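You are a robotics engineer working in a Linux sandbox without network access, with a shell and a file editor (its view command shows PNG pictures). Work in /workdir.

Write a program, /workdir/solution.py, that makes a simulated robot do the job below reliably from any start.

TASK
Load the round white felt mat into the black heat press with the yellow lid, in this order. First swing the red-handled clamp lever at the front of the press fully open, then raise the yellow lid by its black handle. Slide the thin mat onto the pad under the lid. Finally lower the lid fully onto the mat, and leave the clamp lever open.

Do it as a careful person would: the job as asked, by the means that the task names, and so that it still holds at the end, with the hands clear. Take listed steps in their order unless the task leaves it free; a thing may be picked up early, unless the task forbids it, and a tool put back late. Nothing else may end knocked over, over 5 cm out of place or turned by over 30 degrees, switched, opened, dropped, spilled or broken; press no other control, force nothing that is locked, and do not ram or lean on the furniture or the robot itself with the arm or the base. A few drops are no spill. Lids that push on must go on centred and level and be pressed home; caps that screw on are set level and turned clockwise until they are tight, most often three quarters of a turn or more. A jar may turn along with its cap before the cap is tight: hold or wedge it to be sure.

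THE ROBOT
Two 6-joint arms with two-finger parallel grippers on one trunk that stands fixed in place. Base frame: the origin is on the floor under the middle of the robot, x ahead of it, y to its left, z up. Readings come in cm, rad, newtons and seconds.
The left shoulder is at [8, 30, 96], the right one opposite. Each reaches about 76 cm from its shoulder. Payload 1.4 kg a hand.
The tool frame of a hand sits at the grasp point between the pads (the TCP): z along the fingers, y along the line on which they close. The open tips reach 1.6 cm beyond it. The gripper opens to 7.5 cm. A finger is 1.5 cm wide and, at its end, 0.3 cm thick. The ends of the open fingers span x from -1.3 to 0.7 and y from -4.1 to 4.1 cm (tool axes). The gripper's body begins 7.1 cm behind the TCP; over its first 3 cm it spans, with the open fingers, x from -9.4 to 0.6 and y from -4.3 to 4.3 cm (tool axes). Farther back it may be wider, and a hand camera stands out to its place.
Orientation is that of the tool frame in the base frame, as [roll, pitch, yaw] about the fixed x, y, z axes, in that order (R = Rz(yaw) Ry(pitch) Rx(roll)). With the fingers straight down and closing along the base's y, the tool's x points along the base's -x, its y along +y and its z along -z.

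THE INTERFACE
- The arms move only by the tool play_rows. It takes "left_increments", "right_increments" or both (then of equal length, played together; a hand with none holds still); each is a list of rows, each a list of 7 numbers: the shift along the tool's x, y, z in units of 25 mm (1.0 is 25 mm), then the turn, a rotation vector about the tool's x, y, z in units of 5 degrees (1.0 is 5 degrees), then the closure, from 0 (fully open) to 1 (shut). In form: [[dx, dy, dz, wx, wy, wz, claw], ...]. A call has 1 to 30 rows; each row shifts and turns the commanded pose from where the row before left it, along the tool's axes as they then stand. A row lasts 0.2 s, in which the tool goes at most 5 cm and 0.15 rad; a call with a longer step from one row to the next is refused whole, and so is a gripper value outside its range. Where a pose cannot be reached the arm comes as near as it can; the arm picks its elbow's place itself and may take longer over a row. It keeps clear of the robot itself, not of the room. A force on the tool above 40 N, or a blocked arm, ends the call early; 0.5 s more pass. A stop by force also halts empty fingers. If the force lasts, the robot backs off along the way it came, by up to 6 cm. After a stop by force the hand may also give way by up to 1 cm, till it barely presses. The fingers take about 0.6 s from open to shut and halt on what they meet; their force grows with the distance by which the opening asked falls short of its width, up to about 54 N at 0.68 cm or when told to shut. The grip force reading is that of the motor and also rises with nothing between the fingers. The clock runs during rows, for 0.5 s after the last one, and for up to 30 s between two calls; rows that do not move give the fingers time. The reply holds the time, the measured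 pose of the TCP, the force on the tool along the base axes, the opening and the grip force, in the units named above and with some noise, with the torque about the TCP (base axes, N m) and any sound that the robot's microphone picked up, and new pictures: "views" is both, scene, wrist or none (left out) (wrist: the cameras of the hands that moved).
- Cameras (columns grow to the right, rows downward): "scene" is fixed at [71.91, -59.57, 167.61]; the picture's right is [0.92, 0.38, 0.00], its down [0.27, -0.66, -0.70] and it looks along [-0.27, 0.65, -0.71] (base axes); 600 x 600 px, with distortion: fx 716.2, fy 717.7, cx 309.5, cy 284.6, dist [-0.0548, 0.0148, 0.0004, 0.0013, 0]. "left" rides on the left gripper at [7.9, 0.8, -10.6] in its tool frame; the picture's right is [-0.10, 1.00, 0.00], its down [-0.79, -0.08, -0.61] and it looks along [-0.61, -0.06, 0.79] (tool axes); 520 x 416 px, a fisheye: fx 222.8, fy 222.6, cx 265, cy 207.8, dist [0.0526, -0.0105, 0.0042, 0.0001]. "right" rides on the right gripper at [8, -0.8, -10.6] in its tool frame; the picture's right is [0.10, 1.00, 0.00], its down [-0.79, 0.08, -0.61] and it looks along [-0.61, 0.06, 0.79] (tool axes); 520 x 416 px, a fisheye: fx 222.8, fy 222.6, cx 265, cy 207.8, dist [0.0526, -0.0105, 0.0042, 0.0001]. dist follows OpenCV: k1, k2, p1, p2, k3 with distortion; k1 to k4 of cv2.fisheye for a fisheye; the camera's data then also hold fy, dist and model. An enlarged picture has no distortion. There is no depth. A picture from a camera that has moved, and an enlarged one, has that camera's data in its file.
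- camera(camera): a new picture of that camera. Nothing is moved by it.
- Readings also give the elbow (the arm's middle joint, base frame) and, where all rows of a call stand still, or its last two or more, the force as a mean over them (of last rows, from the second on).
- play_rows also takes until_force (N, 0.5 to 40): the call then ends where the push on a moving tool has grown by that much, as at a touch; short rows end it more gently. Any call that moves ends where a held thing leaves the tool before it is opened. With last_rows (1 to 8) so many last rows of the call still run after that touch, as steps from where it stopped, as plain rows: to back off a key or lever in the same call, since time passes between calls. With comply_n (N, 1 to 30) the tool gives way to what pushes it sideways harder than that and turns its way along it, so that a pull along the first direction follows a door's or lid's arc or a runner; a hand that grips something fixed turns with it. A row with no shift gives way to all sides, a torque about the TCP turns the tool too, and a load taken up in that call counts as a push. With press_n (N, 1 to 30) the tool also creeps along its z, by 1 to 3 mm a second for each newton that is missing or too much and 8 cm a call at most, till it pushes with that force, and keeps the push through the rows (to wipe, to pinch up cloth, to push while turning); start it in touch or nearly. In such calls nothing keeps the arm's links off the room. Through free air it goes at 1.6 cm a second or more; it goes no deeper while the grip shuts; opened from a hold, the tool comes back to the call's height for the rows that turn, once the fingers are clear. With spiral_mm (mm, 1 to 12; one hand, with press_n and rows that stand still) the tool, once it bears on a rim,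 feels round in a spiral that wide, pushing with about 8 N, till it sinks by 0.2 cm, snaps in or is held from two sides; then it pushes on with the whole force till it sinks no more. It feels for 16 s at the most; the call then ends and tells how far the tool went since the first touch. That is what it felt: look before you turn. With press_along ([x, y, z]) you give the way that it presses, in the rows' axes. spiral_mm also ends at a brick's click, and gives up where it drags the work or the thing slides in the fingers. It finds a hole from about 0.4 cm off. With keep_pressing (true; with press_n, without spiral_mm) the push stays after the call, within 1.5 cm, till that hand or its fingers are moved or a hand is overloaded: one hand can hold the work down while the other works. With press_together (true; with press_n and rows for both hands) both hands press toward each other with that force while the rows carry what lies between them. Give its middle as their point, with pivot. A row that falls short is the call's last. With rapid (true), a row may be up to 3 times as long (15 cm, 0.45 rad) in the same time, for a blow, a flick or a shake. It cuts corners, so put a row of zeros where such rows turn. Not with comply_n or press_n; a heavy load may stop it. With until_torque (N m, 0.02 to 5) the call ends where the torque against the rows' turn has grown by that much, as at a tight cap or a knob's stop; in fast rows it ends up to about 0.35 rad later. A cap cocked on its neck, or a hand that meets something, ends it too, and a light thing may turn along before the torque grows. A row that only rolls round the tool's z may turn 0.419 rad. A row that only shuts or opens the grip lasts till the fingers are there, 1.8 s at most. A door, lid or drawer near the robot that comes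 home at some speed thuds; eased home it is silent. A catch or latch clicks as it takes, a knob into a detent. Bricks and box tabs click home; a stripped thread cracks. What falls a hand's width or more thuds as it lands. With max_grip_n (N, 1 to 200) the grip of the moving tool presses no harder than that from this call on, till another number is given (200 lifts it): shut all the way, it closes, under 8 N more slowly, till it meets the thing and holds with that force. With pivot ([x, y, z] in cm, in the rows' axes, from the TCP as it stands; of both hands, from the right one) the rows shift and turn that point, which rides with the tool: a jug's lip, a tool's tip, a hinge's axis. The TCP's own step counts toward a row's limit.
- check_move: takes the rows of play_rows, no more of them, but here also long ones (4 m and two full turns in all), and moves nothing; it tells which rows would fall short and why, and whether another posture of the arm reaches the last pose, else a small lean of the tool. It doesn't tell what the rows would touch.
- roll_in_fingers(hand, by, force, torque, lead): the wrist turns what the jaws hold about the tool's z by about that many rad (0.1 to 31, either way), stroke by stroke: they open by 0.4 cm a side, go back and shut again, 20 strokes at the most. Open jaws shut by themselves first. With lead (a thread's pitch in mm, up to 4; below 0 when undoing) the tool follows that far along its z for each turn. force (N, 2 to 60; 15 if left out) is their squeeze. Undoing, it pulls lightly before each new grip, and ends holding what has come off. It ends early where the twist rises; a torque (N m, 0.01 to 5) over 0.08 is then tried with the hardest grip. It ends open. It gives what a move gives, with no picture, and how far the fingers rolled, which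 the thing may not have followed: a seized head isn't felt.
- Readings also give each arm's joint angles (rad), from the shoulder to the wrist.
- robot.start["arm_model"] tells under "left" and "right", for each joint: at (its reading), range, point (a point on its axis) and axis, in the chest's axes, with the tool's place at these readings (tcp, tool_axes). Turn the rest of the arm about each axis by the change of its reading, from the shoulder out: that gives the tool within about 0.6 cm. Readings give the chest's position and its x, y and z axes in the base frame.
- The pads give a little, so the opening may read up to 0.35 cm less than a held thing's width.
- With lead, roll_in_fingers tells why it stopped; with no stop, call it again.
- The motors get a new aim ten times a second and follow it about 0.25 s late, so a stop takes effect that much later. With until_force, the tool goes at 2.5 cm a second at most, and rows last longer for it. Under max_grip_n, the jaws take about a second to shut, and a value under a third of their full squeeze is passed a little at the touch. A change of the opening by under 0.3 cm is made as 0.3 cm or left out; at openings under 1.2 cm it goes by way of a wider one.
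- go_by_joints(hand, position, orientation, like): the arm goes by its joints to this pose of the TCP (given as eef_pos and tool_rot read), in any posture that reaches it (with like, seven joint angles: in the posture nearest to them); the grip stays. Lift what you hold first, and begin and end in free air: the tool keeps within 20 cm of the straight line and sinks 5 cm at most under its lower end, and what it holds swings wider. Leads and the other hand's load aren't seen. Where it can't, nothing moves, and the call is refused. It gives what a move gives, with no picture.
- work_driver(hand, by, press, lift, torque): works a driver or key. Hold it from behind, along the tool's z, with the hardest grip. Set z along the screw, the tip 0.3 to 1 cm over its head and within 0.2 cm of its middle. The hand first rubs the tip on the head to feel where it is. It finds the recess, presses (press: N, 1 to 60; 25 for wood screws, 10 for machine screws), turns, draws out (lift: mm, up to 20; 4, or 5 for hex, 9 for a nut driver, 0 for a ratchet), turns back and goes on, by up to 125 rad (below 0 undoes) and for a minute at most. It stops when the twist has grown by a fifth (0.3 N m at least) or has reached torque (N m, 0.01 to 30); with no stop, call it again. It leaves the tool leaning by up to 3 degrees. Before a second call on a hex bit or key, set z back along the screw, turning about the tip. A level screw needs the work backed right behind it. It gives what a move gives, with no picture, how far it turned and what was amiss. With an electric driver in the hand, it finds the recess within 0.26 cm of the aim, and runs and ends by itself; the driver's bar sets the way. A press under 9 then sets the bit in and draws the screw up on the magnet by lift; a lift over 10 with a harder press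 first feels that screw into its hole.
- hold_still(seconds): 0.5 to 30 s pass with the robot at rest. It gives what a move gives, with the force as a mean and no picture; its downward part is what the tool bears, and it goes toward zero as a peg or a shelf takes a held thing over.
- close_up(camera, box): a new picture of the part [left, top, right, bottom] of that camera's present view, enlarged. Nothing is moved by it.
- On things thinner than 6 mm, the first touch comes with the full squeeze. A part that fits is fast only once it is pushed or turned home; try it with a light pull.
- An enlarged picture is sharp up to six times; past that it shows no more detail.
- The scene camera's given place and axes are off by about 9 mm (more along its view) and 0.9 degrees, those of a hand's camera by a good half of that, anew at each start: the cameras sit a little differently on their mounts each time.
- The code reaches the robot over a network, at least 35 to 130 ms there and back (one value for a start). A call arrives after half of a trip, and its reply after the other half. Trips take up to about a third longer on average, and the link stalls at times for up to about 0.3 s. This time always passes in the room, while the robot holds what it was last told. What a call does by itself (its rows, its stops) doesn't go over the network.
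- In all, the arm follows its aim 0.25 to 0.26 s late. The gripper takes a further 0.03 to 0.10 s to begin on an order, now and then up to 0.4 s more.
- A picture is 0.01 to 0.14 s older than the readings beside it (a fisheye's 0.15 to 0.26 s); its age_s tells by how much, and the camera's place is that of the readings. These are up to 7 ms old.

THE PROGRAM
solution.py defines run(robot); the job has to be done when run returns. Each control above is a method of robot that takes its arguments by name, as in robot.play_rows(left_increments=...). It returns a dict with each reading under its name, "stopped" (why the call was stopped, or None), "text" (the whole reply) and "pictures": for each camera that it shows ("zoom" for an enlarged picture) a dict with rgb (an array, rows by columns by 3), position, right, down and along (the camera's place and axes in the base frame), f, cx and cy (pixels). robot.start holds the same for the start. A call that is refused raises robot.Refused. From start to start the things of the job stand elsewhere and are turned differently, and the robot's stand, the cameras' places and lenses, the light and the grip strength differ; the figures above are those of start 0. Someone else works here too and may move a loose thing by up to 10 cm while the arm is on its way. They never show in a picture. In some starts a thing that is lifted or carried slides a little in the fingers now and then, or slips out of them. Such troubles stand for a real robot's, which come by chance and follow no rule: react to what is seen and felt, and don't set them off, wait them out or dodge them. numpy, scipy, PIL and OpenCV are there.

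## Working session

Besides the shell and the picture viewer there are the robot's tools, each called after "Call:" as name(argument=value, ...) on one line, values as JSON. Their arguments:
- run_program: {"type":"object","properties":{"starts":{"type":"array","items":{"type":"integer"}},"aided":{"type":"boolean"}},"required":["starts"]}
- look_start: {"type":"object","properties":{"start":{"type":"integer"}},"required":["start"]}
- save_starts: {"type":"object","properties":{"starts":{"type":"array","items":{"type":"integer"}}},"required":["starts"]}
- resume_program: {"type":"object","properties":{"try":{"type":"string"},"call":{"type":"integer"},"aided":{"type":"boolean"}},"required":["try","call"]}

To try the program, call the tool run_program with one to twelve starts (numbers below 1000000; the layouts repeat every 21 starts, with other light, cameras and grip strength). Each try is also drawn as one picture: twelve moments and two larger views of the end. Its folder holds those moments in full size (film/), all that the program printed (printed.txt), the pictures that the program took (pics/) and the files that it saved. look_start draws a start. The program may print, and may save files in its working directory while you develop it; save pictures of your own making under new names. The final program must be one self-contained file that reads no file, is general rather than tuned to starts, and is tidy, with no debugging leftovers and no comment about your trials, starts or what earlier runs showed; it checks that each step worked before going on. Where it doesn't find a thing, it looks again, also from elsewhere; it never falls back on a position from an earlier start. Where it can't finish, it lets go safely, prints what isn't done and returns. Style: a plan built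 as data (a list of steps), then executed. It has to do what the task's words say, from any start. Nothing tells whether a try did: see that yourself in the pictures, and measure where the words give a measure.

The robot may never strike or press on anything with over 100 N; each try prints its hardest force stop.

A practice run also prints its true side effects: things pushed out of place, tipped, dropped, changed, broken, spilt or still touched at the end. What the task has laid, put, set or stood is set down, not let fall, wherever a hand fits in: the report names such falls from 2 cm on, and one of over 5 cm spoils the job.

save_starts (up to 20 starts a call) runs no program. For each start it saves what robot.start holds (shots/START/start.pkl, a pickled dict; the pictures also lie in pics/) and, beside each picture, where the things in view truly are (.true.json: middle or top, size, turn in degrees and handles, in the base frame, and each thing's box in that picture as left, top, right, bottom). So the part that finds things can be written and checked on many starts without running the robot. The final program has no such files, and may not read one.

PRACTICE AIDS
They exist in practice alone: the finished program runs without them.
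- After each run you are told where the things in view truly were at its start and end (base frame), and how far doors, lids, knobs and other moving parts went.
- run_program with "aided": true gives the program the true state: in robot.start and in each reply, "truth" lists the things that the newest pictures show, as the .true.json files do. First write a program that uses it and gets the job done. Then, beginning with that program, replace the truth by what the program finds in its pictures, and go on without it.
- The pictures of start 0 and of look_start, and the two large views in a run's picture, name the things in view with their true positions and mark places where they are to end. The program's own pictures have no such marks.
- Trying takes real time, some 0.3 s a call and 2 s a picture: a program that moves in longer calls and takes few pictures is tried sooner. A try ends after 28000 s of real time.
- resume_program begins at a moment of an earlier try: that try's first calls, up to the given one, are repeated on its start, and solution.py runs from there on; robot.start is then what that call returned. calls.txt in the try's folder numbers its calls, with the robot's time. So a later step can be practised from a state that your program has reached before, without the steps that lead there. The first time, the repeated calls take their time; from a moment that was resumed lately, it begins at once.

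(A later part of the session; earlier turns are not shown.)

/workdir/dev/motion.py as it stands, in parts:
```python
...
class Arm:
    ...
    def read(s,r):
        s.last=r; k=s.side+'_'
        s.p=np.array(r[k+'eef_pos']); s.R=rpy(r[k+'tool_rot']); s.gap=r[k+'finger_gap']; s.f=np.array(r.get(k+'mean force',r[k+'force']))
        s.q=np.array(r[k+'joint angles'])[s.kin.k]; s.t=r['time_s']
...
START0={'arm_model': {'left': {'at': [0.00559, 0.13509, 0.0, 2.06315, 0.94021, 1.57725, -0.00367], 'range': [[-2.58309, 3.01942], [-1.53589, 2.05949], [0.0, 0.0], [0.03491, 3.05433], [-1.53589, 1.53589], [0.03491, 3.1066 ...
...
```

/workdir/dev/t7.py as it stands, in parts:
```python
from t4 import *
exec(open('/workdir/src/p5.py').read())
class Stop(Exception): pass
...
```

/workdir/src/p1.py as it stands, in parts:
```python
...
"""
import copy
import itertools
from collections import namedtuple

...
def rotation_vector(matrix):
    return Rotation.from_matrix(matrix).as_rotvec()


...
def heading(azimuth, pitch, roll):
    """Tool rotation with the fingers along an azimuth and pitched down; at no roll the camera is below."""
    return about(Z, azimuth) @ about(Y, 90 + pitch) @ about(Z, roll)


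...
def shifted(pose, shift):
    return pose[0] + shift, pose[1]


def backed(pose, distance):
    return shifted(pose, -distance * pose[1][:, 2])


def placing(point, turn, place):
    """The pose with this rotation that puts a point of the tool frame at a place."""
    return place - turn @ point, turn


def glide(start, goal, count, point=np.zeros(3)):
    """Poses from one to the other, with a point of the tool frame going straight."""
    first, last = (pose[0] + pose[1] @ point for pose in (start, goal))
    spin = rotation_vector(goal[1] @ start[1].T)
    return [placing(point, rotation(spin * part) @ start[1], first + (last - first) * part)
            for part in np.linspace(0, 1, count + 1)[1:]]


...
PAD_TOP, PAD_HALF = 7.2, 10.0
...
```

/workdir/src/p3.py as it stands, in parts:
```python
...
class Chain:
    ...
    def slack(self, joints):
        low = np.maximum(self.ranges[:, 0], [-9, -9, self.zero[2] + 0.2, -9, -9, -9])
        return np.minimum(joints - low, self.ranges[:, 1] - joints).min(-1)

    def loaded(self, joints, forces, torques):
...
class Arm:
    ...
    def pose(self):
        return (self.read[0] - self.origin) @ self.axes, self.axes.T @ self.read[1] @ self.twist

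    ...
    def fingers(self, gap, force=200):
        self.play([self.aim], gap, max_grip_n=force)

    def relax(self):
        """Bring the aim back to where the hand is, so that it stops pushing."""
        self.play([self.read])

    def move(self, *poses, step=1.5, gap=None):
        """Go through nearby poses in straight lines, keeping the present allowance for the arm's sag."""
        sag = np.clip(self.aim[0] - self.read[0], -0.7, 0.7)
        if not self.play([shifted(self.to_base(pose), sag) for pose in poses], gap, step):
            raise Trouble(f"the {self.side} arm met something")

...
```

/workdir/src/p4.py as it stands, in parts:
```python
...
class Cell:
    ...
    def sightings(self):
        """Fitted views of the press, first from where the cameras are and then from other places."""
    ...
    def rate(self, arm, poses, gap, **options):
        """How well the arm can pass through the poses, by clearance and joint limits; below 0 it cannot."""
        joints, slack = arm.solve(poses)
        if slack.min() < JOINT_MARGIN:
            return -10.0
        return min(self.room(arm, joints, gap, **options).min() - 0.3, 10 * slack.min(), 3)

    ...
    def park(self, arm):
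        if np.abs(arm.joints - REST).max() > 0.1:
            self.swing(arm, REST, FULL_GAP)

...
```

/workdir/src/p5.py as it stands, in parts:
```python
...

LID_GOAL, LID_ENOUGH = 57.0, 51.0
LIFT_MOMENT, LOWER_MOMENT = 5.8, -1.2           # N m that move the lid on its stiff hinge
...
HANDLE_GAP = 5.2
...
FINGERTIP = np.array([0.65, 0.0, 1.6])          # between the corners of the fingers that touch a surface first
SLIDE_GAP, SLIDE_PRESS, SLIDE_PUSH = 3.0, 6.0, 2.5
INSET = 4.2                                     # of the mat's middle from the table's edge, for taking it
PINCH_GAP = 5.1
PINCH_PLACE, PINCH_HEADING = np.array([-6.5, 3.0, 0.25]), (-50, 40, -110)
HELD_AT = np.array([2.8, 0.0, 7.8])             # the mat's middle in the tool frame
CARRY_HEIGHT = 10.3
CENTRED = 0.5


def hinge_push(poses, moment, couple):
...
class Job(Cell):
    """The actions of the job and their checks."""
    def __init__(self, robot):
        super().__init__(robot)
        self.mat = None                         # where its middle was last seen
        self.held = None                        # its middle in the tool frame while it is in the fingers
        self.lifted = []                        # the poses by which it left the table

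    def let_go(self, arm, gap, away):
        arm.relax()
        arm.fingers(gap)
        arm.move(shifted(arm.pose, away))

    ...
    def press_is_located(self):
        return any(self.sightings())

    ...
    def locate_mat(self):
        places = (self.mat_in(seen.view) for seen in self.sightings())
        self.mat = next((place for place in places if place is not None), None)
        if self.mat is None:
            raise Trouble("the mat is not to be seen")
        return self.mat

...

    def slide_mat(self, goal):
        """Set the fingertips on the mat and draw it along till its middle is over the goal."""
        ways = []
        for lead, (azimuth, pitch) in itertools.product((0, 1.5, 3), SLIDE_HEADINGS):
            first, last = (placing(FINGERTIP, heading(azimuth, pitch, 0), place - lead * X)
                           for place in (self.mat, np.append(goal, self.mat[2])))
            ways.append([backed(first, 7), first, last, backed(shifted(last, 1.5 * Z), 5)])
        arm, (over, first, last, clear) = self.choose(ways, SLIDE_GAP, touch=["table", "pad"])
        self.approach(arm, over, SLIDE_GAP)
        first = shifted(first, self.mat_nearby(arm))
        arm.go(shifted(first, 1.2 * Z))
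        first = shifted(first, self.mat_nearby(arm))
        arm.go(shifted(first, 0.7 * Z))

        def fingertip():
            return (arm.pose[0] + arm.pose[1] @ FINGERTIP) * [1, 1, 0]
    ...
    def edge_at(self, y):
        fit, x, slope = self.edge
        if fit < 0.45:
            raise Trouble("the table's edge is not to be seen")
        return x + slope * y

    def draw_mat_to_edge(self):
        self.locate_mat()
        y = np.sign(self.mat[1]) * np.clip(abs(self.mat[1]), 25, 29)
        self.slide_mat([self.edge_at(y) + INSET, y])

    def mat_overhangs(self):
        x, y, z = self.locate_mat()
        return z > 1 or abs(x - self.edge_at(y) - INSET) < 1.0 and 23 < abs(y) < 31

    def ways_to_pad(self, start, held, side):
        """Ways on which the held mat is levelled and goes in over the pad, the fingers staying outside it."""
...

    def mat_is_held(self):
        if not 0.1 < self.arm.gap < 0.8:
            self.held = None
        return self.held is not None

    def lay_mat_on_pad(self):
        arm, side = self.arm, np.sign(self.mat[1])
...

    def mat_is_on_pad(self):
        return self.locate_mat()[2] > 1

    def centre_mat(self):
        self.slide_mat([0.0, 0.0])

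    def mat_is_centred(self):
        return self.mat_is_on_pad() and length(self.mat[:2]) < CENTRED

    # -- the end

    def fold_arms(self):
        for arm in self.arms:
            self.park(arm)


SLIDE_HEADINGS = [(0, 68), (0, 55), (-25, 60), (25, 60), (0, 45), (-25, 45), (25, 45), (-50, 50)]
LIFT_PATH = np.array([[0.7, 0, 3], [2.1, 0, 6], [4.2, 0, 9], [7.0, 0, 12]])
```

```bash
cd /workdir; python3 - <<'E'
s=open('src/p3.py').read()
s=s.replace('''        low = np.maximum(self.ranges[:, 0], [-9, -9, self.zero[2] + 0.2, -9, -9, -9])
        return np.minimum(joints - low, self.ranges[:, 1] - joints).min(-1)
''','''        """How far the joints are from their ends, from a stretched elbow and from a folded wrist."""
        low = np.maximum(self.ranges[:, 0], [-9, -9, self.zero[2] + 0.2, -9, self.zero[4] - 1.33, -9])
        high = np.minimum(self.ranges[:, 1], [9, 9, 9, 9, self.zero[4] + 1.33, 9])
        return np.minimum(joints - low, high - joints).min(-1)
''')
open('src/p3.py','w').write(s)
s=open('src/p5.py').read()
s=s[:s.index('\n\nSLIDE_HEADINGS = [')]
s=s.replace('''INSET = 4.2 ''','''SLIDE_HEADINGS = [(azimuth, pitch) for pitch in (68, 55, 45, 36) for azimuth in (0, -20, 20, -40, 40)]
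SLIDE_SPOTS = np.array([[0, 0, 0], [-2, 0, 0], [-4, 0, 0], [-5.5, 0, 0], [-4.5, 3, 0], [-4.5, -3, 0]])
INSET = 4.2 ''')
s=s.replace('''HELD_AT = ''','''LIFT_PATH = np.array([[0.7, 0, 3], [2.1, 0, 6], [4.2, 0, 9], [7.0, 0, 12]])
HELD_AT = ''')
s=s.replace('''CENTRED = 0.5
''','''CENTRED = 0.5
ON_TABLE, AT_EDGE, IN_HAND, ON_PAD, IN_PLACE = range(5)
''')
s=s.replace("LID_GOAL, LID_ENOUGH = 57.0, 51.0","LID_GOAL, LID_ENOUGH = 58.0, 53.0")
s=s.replace('''        for lead, (azimuth, pitch) in itertools.product((0, 1.5, 3), SLIDE_HEADINGS):
            first, last = (placing(FINGERTIP, heading(azimuth, pitch, 0), place - lead * X)
                           for place in (self.mat, np.append(goal, self.mat[2])))
            ways.append([backed(first, 7), first, last, backed(shifted(last, 1.5 * Z), 5)])
''','''        for spot, (azimuth, pitch) in itertools.product(SLIDE_SPOTS, SLIDE_HEADINGS):
            places = np.array([self.mat, np.append(goal, self.mat[2])]) + spot
            if self.bears(places):
                first, last = (placing(FINGERTIP, heading(azimuth, pitch, 0), place) for place in places)
                ways.append([backed(first, 7), first, last, backed(shifted(last, 1.5 * Z), 5)])
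''')
s=s.replace('''    def slide_mat(self, goal):''','''    def bears(self, places):
        """Whether there is pad or table under all these places on the mat, so that it can be pressed there."""
        if places[0, 2] > 1:
            return np.abs(places[:, :2]).max() < PAD_HALF - 1.8
        return all(x > self.edge_at(y) + 1.8 for x, y, _ in places)

    def slide_mat(self, goal):''')
s=s.replace('''        self.locate_mat()
        y = np.sign''','''        y = np.sign''')
s=s.replace('''    def mat_overhangs(self):
        x, y, z = self.locate_mat()
        return z > 1 or abs(x - self.edge_at(y) - INSET) < 1.0 and 23 < abs(y) < 31

''','')
s=s.replace('''    def mat_is_held(self):
        if not 0.1 < self.arm.gap < 0.8:
            self.held = None
        return self.held is not None

''','')
s=s[:s.index('    def mat_is_on_pad(self):')]+'''    def centre_mat(self):
        self.tolerance += 0.15
        self.slide_mat([0.0, 0.0])

    def inspect_mat(self):
        if self.held is not None and 0.1 < self.arm.gap < 0.8:
            return IN_HAND
        self.held = None
        x, y, z = self.locate_mat()
        if z > 1:
            return IN_PLACE if np.hypot(x, y) < self.tolerance else ON_PAD
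        return AT_EDGE if abs(x - self.edge_at(y) - INSET) < 1.0 and 23 < abs(y) < 31 else ON_TABLE

    def mat_has_come(self, stage):
        if self.stage is None:
            self.stage = self.inspect_mat()
        return self.stage >= stage

    # -- the end, and what to do after trouble

    def fold_arms(self):
        for arm in self.arms:
            self.park(arm)

    def arms_are_folded(self):
        return all(np.abs(arm.joints - REST).max() < 0.1 for arm in self.arms)

    def recover(self):
        """Stop pushing, let go of the press and get the hand away from what it is close to."""
        arm = self.arm
        arm.relax()
        if self.frame is None or self.held is not None:
            return
        if arm.asked_gap == 0:
            arm.fingers(HANDLE_GAP)
        ways = [shifted(backed(arm.pose, back), up * Z) for back, up in ((0, 0), (4, 0), (4, 3), (0, 4))]
        arm.move(max(ways, key=lambda pose: self.rate(arm, [pose], arm.gap)))

    def put_mat_back(self):
        if self.held is not None:
            self.arm.move(*glide(self.arm.pose, shifted(self.lifted[-1], 3 * Z), 6, self.held), *self.lifted[::-1], step=1.0)
            self.held = None
            self.let_go(self.arm, PINCH_GAP, 2 * Z - 5 * self.arm.pose[1][:, 2])
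'''
s=s.replace('''        self.lifted = []                        # the poses by which it left the table
''','''        self.lifted = []                        # the poses by which it left the table
        self.stage = None                       # how far it has come, if that is known
        self.tolerance = CENTRED
''')
s=s.replace('''        return any(self.sightings())''','''        return self.frame is not None and any(self.sightings())''')
s=s.replace("CENTRED = 0.5","CENTRED = 0.35")
open('src/p5.py','w').write(s)
E
cat > src/p6.py <<'E'


# ---------------------------------------------------------------- the plan

# A step acts until its check passes, `tries` times at most.  After each act the checks go on from
# the step that lies `back` places earlier, so that a mat that has moved or slipped is fetched anew.
Step = namedtuple("Step", "name act check tries back")

PLAN = [
    Step("find the press", Job.locate_press, Job.press_is_located, 2, 0),
    Step("open the clamp lever", Job.open_lever, Job.lever_is_open, 4, 0),
    Step("raise the lid", Job.raise_lid, Job.lid_is_up, 8, 0),
    Step("draw the mat to the table's edge", Job.draw_mat_to_edge, lambda job: job.mat_has_come(AT_EDGE), 12, 0),
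    Step("take the mat", Job.take_mat, lambda job: job.mat_has_come(IN_HAND), 8, 1),
    Step("lay the mat on the pad", Job.lay_mat_on_pad, lambda job: job.mat_has_come(ON_PAD), 6, 2),
    Step("slide the mat to the middle of the pad", Job.centre_mat, lambda job: job.mat_has_come(IN_PLACE), 7, 3),
    Step("lower the lid", Job.lower_lid, Job.lid_is_down, 6, 0),
    Step("take the hands away", Job.fold_arms, Job.arms_are_folded, 3, 0),
]


def attempt(job, action):
    """The action's result; after trouble the hand is made safe and the result is False."""
    troubles = (Trouble, job.robot.Refused)
    try:
        return action(job)
    except troubles as trouble:
        print(f"trouble: {trouble}")
        with contextlib.suppress(*troubles):
            job.recover()
        return False


def execute(job, plan):
    """Work through the plan; returns the steps that are left undone."""
    tries, index = Counter(), 0
    while index < len(plan):
        step = plan[index]
        if attempt(job, step.check):
            index += 1
        elif tries[step.name] == step.tries:
            break
        else:
            print(step.name)
            tries[step.name] += 1
            attempt(job, step.act)
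            job.stage = None
            index -= step.back
    return plan[index:]


def run(robot):
    job = Job(robot)
    undone = execute(job, PLAN)
    if undone:
        attempt(job, Job.put_mat_back)
        attempt(job, Job.fold_arms)
        print("not done:", "; ".join(step.name for step in undone))
    else:
        print("done: the mat lies on the pad, the lid is down and the clamp lever is open")
E
sed -i 's/^import copy$/import contextlib\nimport copy/; s/^from collections import namedtuple/from collections import Counter, namedtuple/' src/p1.py
cat > dev/tail.py <<'E'


# ======== DEV TAIL
import functools, pickle, traceback
np.set_printoptions(precision=2, suppress=True, linewidth=200)
class Spy:
    def __init__(s, robot):
        s.r = robot; s.start = robot.start; s.Refused = robot.Refused; s.T = {}; s.t = 0; s.n = 0; s.last = None; s.upd(robot.start); s.fmax = 0
        if 'arm_model' not in s.start: s.start = dict(s.start, **START0)
    def upd(s, r):
        for t in r.get('truth', []) or []: s.T[t['name']] = t
        s.t = r.get('time_s', s.t); s.last = r
    def __getattr__(s, k):
        f = getattr(s.r, k)
        def g(**kw):
            r = f(**kw); s.n += 1; s.upd(r)
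            if r.get('stopped'): print('   !! STOP call', s.n, str(r['stopped'])[:160])
            if r.get('sound'): print('   sound', r['sound'])
            for sd in ('left', 'right'):
                if sd + '_increments' in kw: s.fmax = max(s.fmax, float(np.linalg.norm(r[sd + '_force'])))
            return r
        return g
    def frame(s):
        h = s.T['heat press']; a = np.radians(h['yaw'] + 90); u = np.array([np.cos(a), np.sin(a), 0])
        o = np.array(h['centre']) - 3 * u; o[2] = h['foot_top_z'][0]
        return o, np.column_stack([u, np.cross(Z, u), Z])
    def truth(s):
        if 'heat press' not in s.T: return ''
        if not hasattr(s, 'fr'): s.fr = s.frame()
        o, F = s.fr; g = lambda n, k: s.T.get(n, {}).get(k); m = g('felt slipmat', 'centre')
        return f"TRUE lever={g('heat press clamp lever','now')} lid={g('heat press lid','now')} mat={None if m is None else ((np.array(m)-o)@F).round(1)} tilt={g('felt slipmat','tilt')}"
VERBOSE = 1
def wrap(cls, name, after):
    f = getattr(cls, name)
    @functools.wraps(f)
    def g(self, *a, **k):
        r = f(self, *a, **k); after(self, r, *a); return r
    setattr(cls, name, g)
def att(R):
    z = R[:, 2]; return '(%d,%d)' % (round(np.degrees(np.arctan2(z[1], z[0]))), round(np.degrees(-np.arcsin(z[2]))))
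def after_look(j, r, arm):
    if VERBOSE or r is None: print(f'  look c{j.robot.n} {arm.side[0]} {arm.pose[0].round(1)}{att(arm.pose[1])}', None if r is None else 'fit %.2f %.2f %.2f lid %.1f lever %.1f' % (*r[3:], r.lid, r.lever), 'org', arm.origin.round(1), 'tw', np.degrees(rotation_vector(arm.twist)).round(1))
def after_survey(j, r):
    if VERBOSE or r is None: print(f'  survey c{j.robot.n}', None if r is None else 'fit %.2f %.2f %.2f lid %.1f lever %.1f' % (*r[3:], r.lid, r.lever), np.array(j.edge))
wrap(Cell, 'look', after_look); wrap(Cell, 'survey', after_survey)
wrap(Job, 'locate_mat', lambda j, r: print('  mat', r, j.robot.truth()))
wrap(Job, 'mat_nearby', lambda j, r, arm: VERBOSE and print('  near', j.mat, j.robot.truth()))
wrap(Job, 'plan_stroke', lambda j, r, goal: print('  stroke', r[0].side, att(r[1][1]), r[2][[0, -1]]))
wrap(Arm, 'fingers', lambda a, r, *k: VERBOSE and print(f'  fingers c{a.robot.n} {k} gap {a.gap} at {a.pose[0]}'))
_attempt = attempt
def attempt(job, action):
    job.robot.fmax = 0
    r = _attempt(job, action)
    if r is None: print(f'  -> c{job.robot.n} t={job.robot.t} Fmax={job.robot.fmax:.0f} lid={job.lid:.1f} held={job.held}')
    elif action.__name__ != '<lambda>': print('  check', action.__name__, r, f'lid={job.lid:.1f} lever={job.lever:.1f}', job.robot.truth())
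    return r
_run = run
FIRST, LAST = 0, 99
def run(robot):
    robot = Spy(robot)
    if FIRST == 0 and LAST == 99: return _run(robot)
    if FIRST: 
        robot.start = dict(robot.start, pictures={c: robot.camera(camera=c)['pictures'][c] for c in ('left', 'right', 'scene')})
    job = Job(robot)
    if FIRST: resume(job)
    print(execute(job, PLAN[FIRST:LAST]))
E
python3 - <<'E'
s=open('/workdir/dev/motion.py').read()
line=[l for l in s.split('\n') if l.startswith('START0=')][0]
open('/workdir/dev/tail.py','a').write(line+'\n')
E
cat > build.sh <<'E'
#!/bin/bash
# build.sh [extra dev files...]: no arguments builds the final program
cd /workdir; cat src/p[1-6].py "$@" > solution.py; python3 -m py_compile solution.py && wc -l solution.py
E
chmod +x build.sh; ./build.sh dev/tail.py; cd dev; python3 t7.py | grep -v "^    left\|close from"
```

```text
1249 solution.py
start 0
    right [-19.31   0.    24.24] (0, 50) [ 0.08  0.48  1.07  1.03  1.14 -0.58] route 20 0.01
  stroke right (-60, 0) 0.0 37.0 0.1
    right [-10.    10.41  13.4 ] (-60, 0) [ 0.72  0.62  2.08 -1.13  2.55 -0.  ] route 27 0.46
  stroke right (-60, -15) 35.0 47.0 0.1
    right [-5.22 10.8  26.78] (-57, 4) [ 0.74  0.51  1.56 -0.38  2.52 -0.43] route 24 0.22
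  stroke left (-60, -10) 45.0 57.0 0.2
  stroke left (-68, 0) 55.0 0.0 0.3
    right [-5.62 23.    8.52] (0, 68) [ 0.7   0.94  0.83  0.99  1.54 -0.08] route 28 0.01
    right [-15.62  27.     8.52] (0, 68) [ 0.77  0.48  1.61  0.67  1.57 -0.01] route 20 0.01
    right [-3.4  24.    7.72] (0, 55) [ 0.71  0.79  1.21  0.53  1.53 -0.06] route 25 0.01
    right [-24.51  32.32  10.33] (-62, 40) [ 1.32  0.51  1.79  0.9   2.44 -0.28] route 26 0.01
    right [-9.28  6.92 14.04] (-20, 45) [ 0.38  0.52  1.48  0.36  1.53 -0.04] route 19 0.01
    right [-8.78  1.92 14.04] (-20, 45) [ 0.29  0.63  1.31  0.42  1.47 -0.1 ] route 21 0.01
    right [-11.78  -2.92  14.04] (20, 45) [ 0.08  0.93  0.73  1.03  0.91 -0.9 ] route 27 0.01
start 1
    right [-19.31   0.    24.24] (0, 50) [ 0.15  0.7   0.72  1.13  1.18 -0.51] route 24 0.01
  stroke right (-60, 0) 0.0 30.0 0.1
    right [-10.    10.41  13.4 ] (-60, 0) [ 0.73  0.75  1.82 -1.    2.56  0.  ] route 28 0.48
  stroke right (-60, -15) 28.0 40.0 0.1
    right [-6.97 10.8  24.17] (-57, 0) [ 0.75  0.67  1.5  -0.6   2.53 -0.42] route 26 0.23
  stroke left (-60, -15) 38.0 57.0 0.2
  stroke left (-68, -10) 55.0 0.0 0.3
    right [-7.4  23.    7.72] (0, 55) [ 0.7   0.84  1.12  0.57  1.52 -0.07] route 26 0.01
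    right [-15.62  27.     8.52] (0, 68) [ 0.77  0.68  1.3   0.78  1.57 -0.01] route 24 0.01
    right [-25.68  30.76  10.33] (-50, 40) [ 1.25  0.43  1.92  0.52  2.41 -0.7 ] route 25 0.01
    right [-10.78   6.92  14.04] (-20, 45) [ 0.41  0.65  1.27  0.43  1.55 -0.02] route 22 0.01
    right [-8.68  5.25 13.08] (-20, 36) [ 0.4   0.66  1.39  0.15  1.54 -0.02] route 21 0.01
    right [-10.78   3.92  14.04] (-20, 45) [ 0.36  0.71  1.18  0.47  1.51 -0.06] route 22 0.01
start 12
    right [-19.31   0.    24.24] (0, 50) [ 0.24  0.52  1.02  0.98  1.23 -0.43] route 20 0.01
  stroke right (-60, 0) 0.0 30.0 0.1
    right [-10.    10.41  13.4 ] (-60, 0) [ 0.84  0.75  1.82 -1.    2.67 -0.  ] route 29 0.49
  stroke right (-60, -15) 28.0 40.0 0.1
    right [-6.97 10.8  24.17] (-57, 0) [ 0.85  0.67  1.49 -0.6   2.63 -0.42] route 28 0.48
  stroke left (-60, 0) 38.0 57.0 0.3
  stroke left (-60, 0) 55.0 0.0 0.4
    right [-7.4  23.    7.72] (0, 55) [0.79 0.83 1.14 0.56 1.58 0.01] route 26 0.01
    right [-15.62  27.     8.52] (0, 68) [0.88 0.69 1.28 0.79 1.61 0.09] route 25 0.01
    right [-24.51  32.32  10.33] (-62, 40) [ 1.36  0.77  1.34  1.13  2.44 -0.21] route 30 0.01
    right [-9.81  8.61 14.04] (-40, 45) [0.61 0.67 1.23 0.53 1.93 0.39] route 23 0.01
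    right [-8.78  1.92 14.04] (-20, 45) [ 0.43  0.74  1.12  0.49  1.56 -0.01] route 23 0.01
    right [-9.81 -0.39 14.04] (-40, 45) [0.44 0.77 1.07 0.55 1.81 0.25] route 24 0.01
start 9
    right [-19.31   0.    24.24] (0, 50) [-0.87 -0.01  1.67  0.99  1.06 -0.74] route 18 0.19
  stroke right (-60, 0) 0.0 52.0 0.1
    right [-10.    10.41  13.4 ] (-60, 0) [ 0.07  0.33  2.65 -1.41  2.68 -0.  ] route 23 0.22
  stroke right (-60, -10) 50.0 57.0 0.1
    right [-0.69 10.79 31.28] (-62, 15) [ 0.06  0.3   1.45  0.42  2.65 -0.22] route 18 0.18
  stroke right (-52, -10) 55.0 10.0 0.3
    right [ 0.73 10.44 32.9 ] (-58, 23) [ 0.02  0.38  1.16  0.73  2.48 -0.2 ] route 19 0.2
  stroke right (-60, 0) 10.0 0.0 0.1
    right [-9.43 10.41 17.37] (-60, 5) [ 0.06  0.08  2.52 -0.84  2.68  0.02] route 17 0.01
    right [-5.62 23.    8.52] (0, 68) [ 0.    0.37  1.77  0.62  1.57 -0.  ] route 15 0.01
    right [-15.62  27.     8.52] (0, 68) [0.14 0.02 2.19 0.55 1.62 0.13] route 10 0.0
    right [-2.37 26.83  7.72] (-40, 55) [0.19 0.44 1.74 0.54 2.03 0.79] route 17 0.01
    right [-25.68  30.76  10.33] (-50, 40) [0.96 0.21 2.24 1.   2.4  0.04] route 19 0.01
    right [-8.81 11.61 14.04] (-40, 45) [-0.19  0.01  2.12  0.29  1.92  0.38] route 11 0.0
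    right [-8.78  1.92 14.04] (-20, 45) [-0.56  0.12  2.01  0.23  1.42 -0.15] route 15 0.01
    right [-9.81  5.61 14.04] (-40, 45) [-0.38  0.03  2.11  0.24  1.79  0.23] route 12 0.01
```

Call:
run_program(starts=[9], aided=true)

```text
start 9: the program crashed; ended at 0 s after 0 calls; force stops 0; side effects: none; picture: runs/023_start9/film.png
truly, at the start (base frame, cm): heat press clamp lever middle [37.6, -53.0, 95.8], turned to -0.0 degrees (shut 0.0, open 65.0); heat press lid middle [51.9, -53.0, 89.9], turned to -0.0 degrees (shut 0.0, open 65.0); felt slipmat middle [49.1, -27.2, 80.1], turned 89.0 degrees; heat press pad top [52.0, -53.0, 87.2], turned -90.0 degrees; heat press switch middle [36.8, -62.5, 83.1], turned to -18.0 degrees (shut -18.0, open 18.0); heat press temperature knob middle [37.0, -57.5, 83.7], turned to -0.0 degrees (shut -135.0, open 135.0); sprung clamp tongue middle [39.5, -53.0, 90.0], slid to 0.22 (shut 0.0, open 0.5); sponge middle [32.0, 54.8, 92.6]; side plate middle [54.0, 57.8, 92.0], turned 90.0 degrees; heat press middle [55.0, -53.0, 88.0], turned -90.0 degrees; board wiper middle [48.0, -10.0, 81.5], turned 90.0 degrees; top tea unit drawer middle [54.9, 67.5, 78.7], slid to 0.0 (shut 0.0, open 47.5); side plate middle [75.0, 57.8, 92.0], turned 90.0 degrees; slice of bread middle [75.1, 57.8, 92.3]
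truly, at the end (base frame, cm): heat press clamp lever middle [37.6, -53.0, 95.8], turned to -0.0 degrees (shut 0.0, open 65.0); heat press lid middle [51.9, -53.0, 89.9], turned to -0.0 degrees (shut 0.0, open 65.0); felt slipmat middle [49.1, -27.2, 80.1], turned 89.0 degrees; heat press pad top [52.0, -53.0, 87.2], turned -90.0 degrees; heat press switch middle [36.8, -62.5, 83.1], turned to -18.0 degrees (shut -18.0, open 18.0); heat press temperature knob middle [37.0, -57.5, 83.7], turned to -0.0 degrees (shut -135.0, open 135.0); sprung clamp tongue middle [39.5, -53.0, 90.0], slid to 0.22 (shut 0.0, open 0.5); sponge middle [32.0, 54.8, 92.6]; side plate middle [54.0, 57.8, 92.0], turned 90.0 degrees; heat press middle [55.0, -53.0, 88.0], turned -90.0 degrees; board wiper middle [48.0, -10.0, 81.5], turned 90.0 degrees; top tea unit drawer middle [54.9, 67.5, 78.7], slid to 0.0 (shut 0.0, open 47.5); side plate middle [75.0, 57.8, 92.0], turned 90.0 degrees; slice of bread middle [75.1, 57.8, 92.3]
truly, parts that move: heat press clamp lever turns from 0 (shut) to 65 (open) degrees: -0 at the start, -0 to -0 on the way, -0 at the end; heat press lid turns from 0 (shut) to 65 (open) degrees: -0 at the start, -0 to -0 on the way, -0 at the end; heat press switch turns from -18 (shut) to 18 (open) degrees: -18 at the start, -18 to -18 on the way, -18 at the end; heat press temperature knob turns from -135 (shut) to 135 (open) degrees: -0 at the start, -0 to -0 on the way, -0 at the end; sprung clamp tongue slides from 0 (shut) to 5 (open) mm: 2.2 at the start, 2.2 to 2.2 on the way, 2.2 at the end; top tea unit drawer slides from 0 (shut) to 475 (open) mm: 0 at the start, 0 to 0 on the way, 0 at the end
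Traceback (most recent call last):
  File "solution.py", line 1243, in run
    if FIRST == 0 and LAST == 99: return _run(robot)
                                         ~~~~^^^^^^^
  File "solution.py", line 1176, in run
    undone = execute(job, PLAN)
  File "solution.py", line 1161, in execute
    if attempt(job, step.check):
       ~~~~~~~^^^^^^^^^^^^^^^^^
  File "solution.py", line 1237, in attempt
    elif action.__name__ != '<lambda>': print('  check', action.__name__, r, f'lid={job.lid:.1f} lever={job.lever:.1f}', job.robot.truth())
                                                                                                                         ~~~~~~~~~~~~~~~^^
  File "solution.py", line 1212, in truth
    o, F = s.fr; g = lambda n, k: s.T.get(n, {}).get(k); m = g('felt slipmat', 'centre')
    ^^^^
TypeError: cannot unpack non-iterable function object
```

```bash
cd /workdir; sed -i "s/s.last = None; s.upd/s.last = None; s.fr = None; s.upd/; s/if not hasattr(s, 'fr'): s.fr/if s.fr is None: s.fr/" dev/tail.py; ./build.sh dev/tail.py
```

```text
1249 solution.py
```

Call:
run_program(starts=[9], aided=true)

```text
start 9: the program ran to its end; ended at 131 s after 99 calls; force stops 0; side effects: none; picture: runs/024_start9/film.png
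truly, at the start (base frame, cm): heat press clamp lever middle [37.6, -53.0, 95.8], turned to -0.0 degrees (shut 0.0, open 65.0); heat press lid middle [51.9, -53.0, 89.9], turned to -0.0 degrees (shut 0.0, open 65.0); felt slipmat middle [49.1, -27.2, 80.1], turned 89.0 degrees; heat press pad top [52.0, -53.0, 87.2], turned -90.0 degrees; heat press switch middle [36.8, -62.5, 83.1], turned to -18.0 degrees (shut -18.0, open 18.0); heat press temperature knob middle [37.0, -57.5, 83.7], turned to -0.0 degrees (shut -135.0, open 135.0); sprung clamp tongue middle [39.5, -53.0, 90.0], slid to 0.22 (shut 0.0, open 0.5); sponge middle [32.0, 54.8, 92.6]; side plate middle [54.0, 57.8, 92.0], turned 90.0 degrees; heat press middle [55.0, -53.0, 88.0], turned -90.0 degrees; board wiper middle [48.0, -10.0, 81.5], turned 90.0 degrees; top tea unit drawer middle [54.9, 67.5, 78.7], slid to 0.0 (shut 0.0, open 47.5); side plate middle [75.0, 57.8, 92.0], turned 90.0 degrees; slice of bread middle [75.1, 57.8, 92.3]
truly, at the end (base frame, cm): heat press clamp lever middle [30.5, -53.0, 89.3], turned to 65.0 degrees (shut 0.0, open 65.0); heat press lid middle [56.7, -53.0, 102.8], turned to 57.6 degrees (shut 0.0, open 65.0); felt slipmat middle [35.2, -26.2, 80.1], turned 90.0 degrees; heat press pad top [52.0, -53.0, 87.2], turned -90.0 degrees; sponge middle [32.0, 54.8, 92.6]; heat press temperature knob middle [37.0, -57.5, 83.7], turned to -0.0 degrees (shut -135.0, open 135.0); board wiper middle [48.0, -10.0, 81.5], turned 90.0 degrees; sprung clamp tongue middle [50.3, -53.0, 113.5], slid to -0.0 (shut 0.0, open 0.5); heat press switch middle [36.8, -62.5, 83.1], turned to -18.0 degrees (shut -18.0, open 18.0); side plate middle [54.0, 57.8, 92.0], turned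 90.0 degrees; desk fan vanes middle [66.3, -23.0, 106.5], turned to 0.0 degrees (shut 0.0, open 180.0); desk fan speed dial middle [63.5, -23.0, 84.7], turned to 0.0 degrees (shut 0.0, open 120.0); heat press middle [55.0, -53.0, 88.0], turned -90.0 degrees
truly, parts that move: heat press clamp lever turns from 0 (shut) to 65 (open) degrees: -0 at the start, -0 to 65 on the way, 65 at the end; heat press lid turns from 0 (shut) to 65 (open) degrees: -0 at the start, -0 to 57.7 on the way, 57.6 at the end; heat press switch turns from -18 (shut) to 18 (open) degrees: -18 at the start, -18 to -18 on the way, -18 at the end; heat press temperature knob turns from -135 (shut) to 135 (open) degrees: -0 at the start, -0 to -0 on the way, -0 at the end; sprung clamp tongue slides from 0 (shut) to 5 (open) mm: 2.2 at the start, -0 to 2.2 on the way, -0 at the end; top tea unit drawer slides from 0 (shut) to 475 (open) mm: 0 at the start, 0 to 0 on the way, 0 at the end; desk fan vanes turns from 0 (shut) to 180 (open) degrees: 0 at the start, 0 to 0 on the way, 0 at the end; desk fan speed dial turns from 0 (shut) to 120 (open) degrees: 0 at the start, 0 to 0 on the way, 0 at the end
,69) fit 0.74 0.45 0.00 lid 51.9 lever 64.2 org [ 52.2 -52.4  80. ] tw [-2.5 -1.6  4.6]
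  mat [-16.48  26.4    0.3 ] TRUE lever=65.0 lid=57.6 mat=[-16.8  26.8   0.1] tilt=0
take the mat
trouble: no hand can take the mat
  check take_mat False lid=58.3 lever=64.2 TRUE lever=65.0 lid=57.6 mat=[-16.8  26.8   0.1] tilt=0
  look c83 r [-18.8  26.1   8.1](0,69) fit 0.74 0.45 0.00 lid 52.0 lever 64.2 org [ 52.2 -52.4  80. ] tw [-2.5 -1.5  4.6]
  mat [-16.5   26.45   0.3 ] TRUE lever=65.0 lid=57.6 mat=[-16.8  26.8   0.1] tilt=0
take the mat
trouble: no hand can take the mat
  check take_mat False lid=58.3 lever=64.2 TRUE lever=65.0 lid=57.6 mat=[-16.8  26.8   0.1] tilt=0
  look c86 r [-18.8  26.1   8. ](0,69) fit 0.74 0.45 0.00 lid 52.1 lever 64.2 org [ 52.2 -52.4  80. ] tw [-2.5 -1.5  4.5]
  mat [-16.5   26.41   0.3 ] TRUE lever=65.0 lid=57.6 mat=[-16.8  26.8   0.1] tilt=0
take the mat
trouble: no hand can take the mat
  check take_mat False lid=58.3 lever=64.2 TRUE lever=65.0 lid=57.6 mat=[-16.8  26.8   0.1] tilt=0
  look c89 r [-18.8  26.1   8.1](0,69) fit 0.74 0.45 0.00 lid 52.1 lever 64.2 org [ 52.2 -52.4  80. ] tw [-2.5 -1.5  4.5]
  mat [-16.51  26.43   0.3 ] TRUE lever=65.0 lid=57.6 mat=[-16.8  26.8   0.1] tilt=0
take the mat
trouble: no hand can take the mat
  check take_mat False lid=58.3 lever=64.2 TRUE lever=65.0 lid=57.6 mat=[-16.8  26.8   0.1] tilt=0
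  look c92 r [-18.8  26.1   8.1](0,69) fit 0.74 0.45 0.00 lid 52.0 lever 64.2 org [ 52.2 -52.4  80. ] tw [-2.5 -1.5  4.5]
  mat [-16.5   26.43   0.3 ] TRUE lever=65.0 lid=57.6 mat=[-16.8  26.8   0.1] tilt=0
take the mat
trouble: no hand can take the mat
  check take_mat False lid=58.3 lever=64.2 TRUE lever=65.0 lid=57.6 mat=[-16.8  26.8   0.1] tilt=0
  look c95 r [-18.8  26.1   8.1](0,69) fit 0.74 0.45 0.00 lid 51.9 lever 64.2 org [ 52.2 -52.4  80. ] tw [-2.5 -1.6  4.6]
  mat [-16.5   26.43   0.3 ] TRUE lever=65.0 lid=57.6 mat=[-16.8  26.8   0.1] tilt=0
take the mat
trouble: no hand can take the mat
  check take_mat False lid=58.3 lever=64.2 TRUE lever=65.0 lid=57.6 mat=[-16.8  26.8   0.1] tilt=0
  look c98 r [-18.8  26.1   8.1](0,69) fit 0.74 0.45 0.00 lid 51.9 lever 64.2 org [ 52.2 -52.4  80. ] tw [-2.6 -1.6  4.6]
  mat [-16.5   26.46   0.3 ] TRUE lever=65.0 lid=57.6 mat=[-16.8  26.8   0.1] tilt=0
  -> c98 t=128.2 Fmax=0 lid=58.3 held=None
  -> c99 t=130.8 Fmax=5 lid=58.3 held=None
not done: take the mat; lay the mat on the pad; slide the mat to the middle of the pad; lower the lid; take the hands away
```

```bash
cd /workdir; head -48 runs/024_start9/printed.txt | cut -c1-200; ls runs/024_start9/pics | grep png | tr '\n' ' '
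```

```text
  check press_is_located False lid=0.0 lever=0.0 TRUE lever=-0.0 lid=-0.0 mat=[-2.9 25.8  0.1] tilt=0
find the press
  look c2 r [-26.   22.4  21.3](2,55) fit 0.71 0.75 0.79 lid -0.1 lever 0.3 org [ 52.4 -52.3  79.9] tw [-1.8 -1.   4.3]
  look c4 l [-30.6  82.8  21. ](3,58) fit 0.80 0.66 0.00 lid -0.2 lever 0.3 org [ 57.4 -52.5  80.2] tw [-2.   1.5 -1.4]
  survey c5 fit 0.79 0.83 0.41 lid -0.6 lever 0.5 [  1.68 -21.6   -0.  ]
  -> c5 t=11.7 Fmax=4 lid=0.0 held=None
  look c6 r [-26.1  22.6  21.4](2,55) fit 0.69 0.73 0.71 lid -0.1 lever 0.2 org [ 52.4 -52.6  79.8] tw [-2.1 -1.2  4.6]
  check press_is_located True lid=0.0 lever=0.2 TRUE lever=-0.0 lid=-0.0 mat=[-2.9 25.8  0.1] tilt=0
  look c7 r [-26.1  22.5  21.4](3,55) fit 0.72 0.77 0.71 lid -0.1 lever 0.3 org [ 52.4 -52.5  79.8] tw [-2.3 -1.1  4.5]
  check lever_is_open False lid=0.0 lever=0.3 TRUE lever=-0.0 lid=-0.0 mat=[-2.9 25.8  0.1] tilt=0
open the clamp lever
  look c9 r [-19.7   0.7  24.1](-1,49) fit 0.71 0.75 0.50 lid 0.5 lever -0.4 org [ 52.4 -52.7  79.9] tw [-1.5 -2.5  4.7]
  fingers c20 (0, 15) gap 1.99 at [-15.41  -0.    19.36]
  fingers c23 (5.2,) gap 5.18 at [-24.84  -0.1   10.04]
  -> c24 t=39.1 Fmax=11 lid=0.5 held=None
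  look c25 r [-28.6   0.   15.4](0,34) fit 0.73 0.66 0.75 lid 0.1 lever 65.1 org [ 52.2 -52.7  79.8] tw [-0.4 -2.4  4.7]
  check lever_is_open True lid=0.1 lever=65.0 TRUE lever=65.0 lid=-0.0 mat=[-2.9 25.8  0.1] tilt=0
  look c26 r [-28.7   0.   15.4](0,34) fit 0.72 0.67 0.47 lid 0.1 lever 63.6 org [ 52.2 -52.7  79.8] tw [-0.5 -2.4  4.8]
  check lid_is_up False lid=0.1 lever=63.6 TRUE lever=65.0 lid=-0.0 mat=[-2.9 25.8  0.1] tilt=0
raise the lid
  stroke right (-60,0) [ 0.07 50.76]
  look c29 r [-9.9 10.2 13. ](-59,2) fit 0.53 0.67 0.39 lid -1.1 lever 68.7 org [ 51.8 -52.6  80.2] tw [-0.9 -1.   6.3]
  fingers c33 (0,) gap 2.07 at [-7.48  6.06 13.27]
  fingers c36 (5.2,) gap 5.18 at [ 0.83  6.43 29.39]
  -> c37 t=63.6 Fmax=31 lid=49.6 held=None
  look c38 r [-0.7 10.5 31. ](-70,24) fit 0.78 0.89 0.00 lid 47.5 lever 63.6 org [ 51.9 -52.2  80.8] tw [-1.8 -0.3  5.2]
  check lid_is_up False lid=47.5 lever=63.6 TRUE lever=65.0 lid=47.7 mat=[-2.9 25.8  0.1] tilt=0
raise the lid
  stroke right (-60,-10) [47.54 58.  ]
  look c40 r [-2.1 11.7 30.1](-61,13) fit 0.81 0.88 0.00 lid 45.0 lever 63.6 org [ 52.7 -52.8  81.1] tw [-1.2 -2.3  6.1]
  fingers c48 (0,) gap 2.13 at [ 0.12  6.55 28.63]
  fingers c51 (5.2,) gap 5.24 at [ 3.55  6.85 30.83]
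  -> c52 t=81.2 Fmax=29 lid=56.1 held=None
  look c53 r [ 2.  10.9 31.6](-66,20) fit 0.74 0.84 0.00 lid 55.1 lever 63.6 org [ 52.7 -52.4  81.1] tw [-1.3 -2.2  6.1]
  check lid_is_up True lid=55.1 lever=63.6 TRUE lever=65.0 lid=57.6 mat=[-2.9 25.8  0.1] tilt=0
  look c54 r [ 2.  11.  31.6](-66,20) fit 0.73 0.84 0.00 lid 54.8 lever 63.6 org [ 52.8 -52.4  81.1] tw [-1.2 -2.3  6.3]
  survey c55 fit 0.72 0.90 0.66 lid 56.8 lever 65.2 [  1.71 -21.6    0.  ]
  look c57 r [-27.3   4.   31.6](-11,45) fit 0.57 0.71 0.81 lid 58.3 lever 64.2 org [ 52.2 -52.6  79.7] tw [-0.9 -1.9  4.9]
  mat [-2.74 25.92  0.3 ] TRUE lever=65.0 lid=57.6 mat=[-2.9 25.8  0.1] tilt=0
draw the mat to the table's edge
  look c59 r [-5.6 25.7  8.7](5,67) fit 0.78 0.28 0.00 lid 56.1 lever 64.2 org [ 52.5 -52.3  80. ] tw [-2.3 -1.9  4.3]
  near [-2.88 25.41  0.3 ] TRUE lever=65.0 lid=57.6 mat=[-2.9 25.8  0.1] tilt=0
  near [-3.02 25.02  0.3 ] TRUE lever=65.0 lid=57.6 mat=[-2.9 25.8  0.1] tilt=0
  -> c73 t=113.6 Fmax=8 lid=58.3 held=None
  look c74 r [-18.8  26.1   8.1](0,69) fit 0.74 0.45 0.00 lid 52.0 lever 64.2 org [ 52.2 -52.4  80. ] tw [-2.5 -1.5  4.6]
  mat [-16.49  26.45   0.3 ] TRUE lever=65.0 lid=57.6 mat=[-16.8  26.8   0.1] tilt=0
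take the mat
trouble: no hand can take the mat
000_left.png 000_right.png 000_scene.png 003_right.png 005_left.png 006_scene.png 007_right.png 008_right.png 011_right.png 030_right.png 031_right.png 035_right.png 046_right.png 049_right.png 064_right.png 065_right.png 066_scene.png 069_right.png 072_right.png 076_right.png 080_right.png 089_right.png 093_right.png 096_right.png 099_right.png 103_right.png 106_right.png 109_right.png 112_right.png 116_right.png 
```

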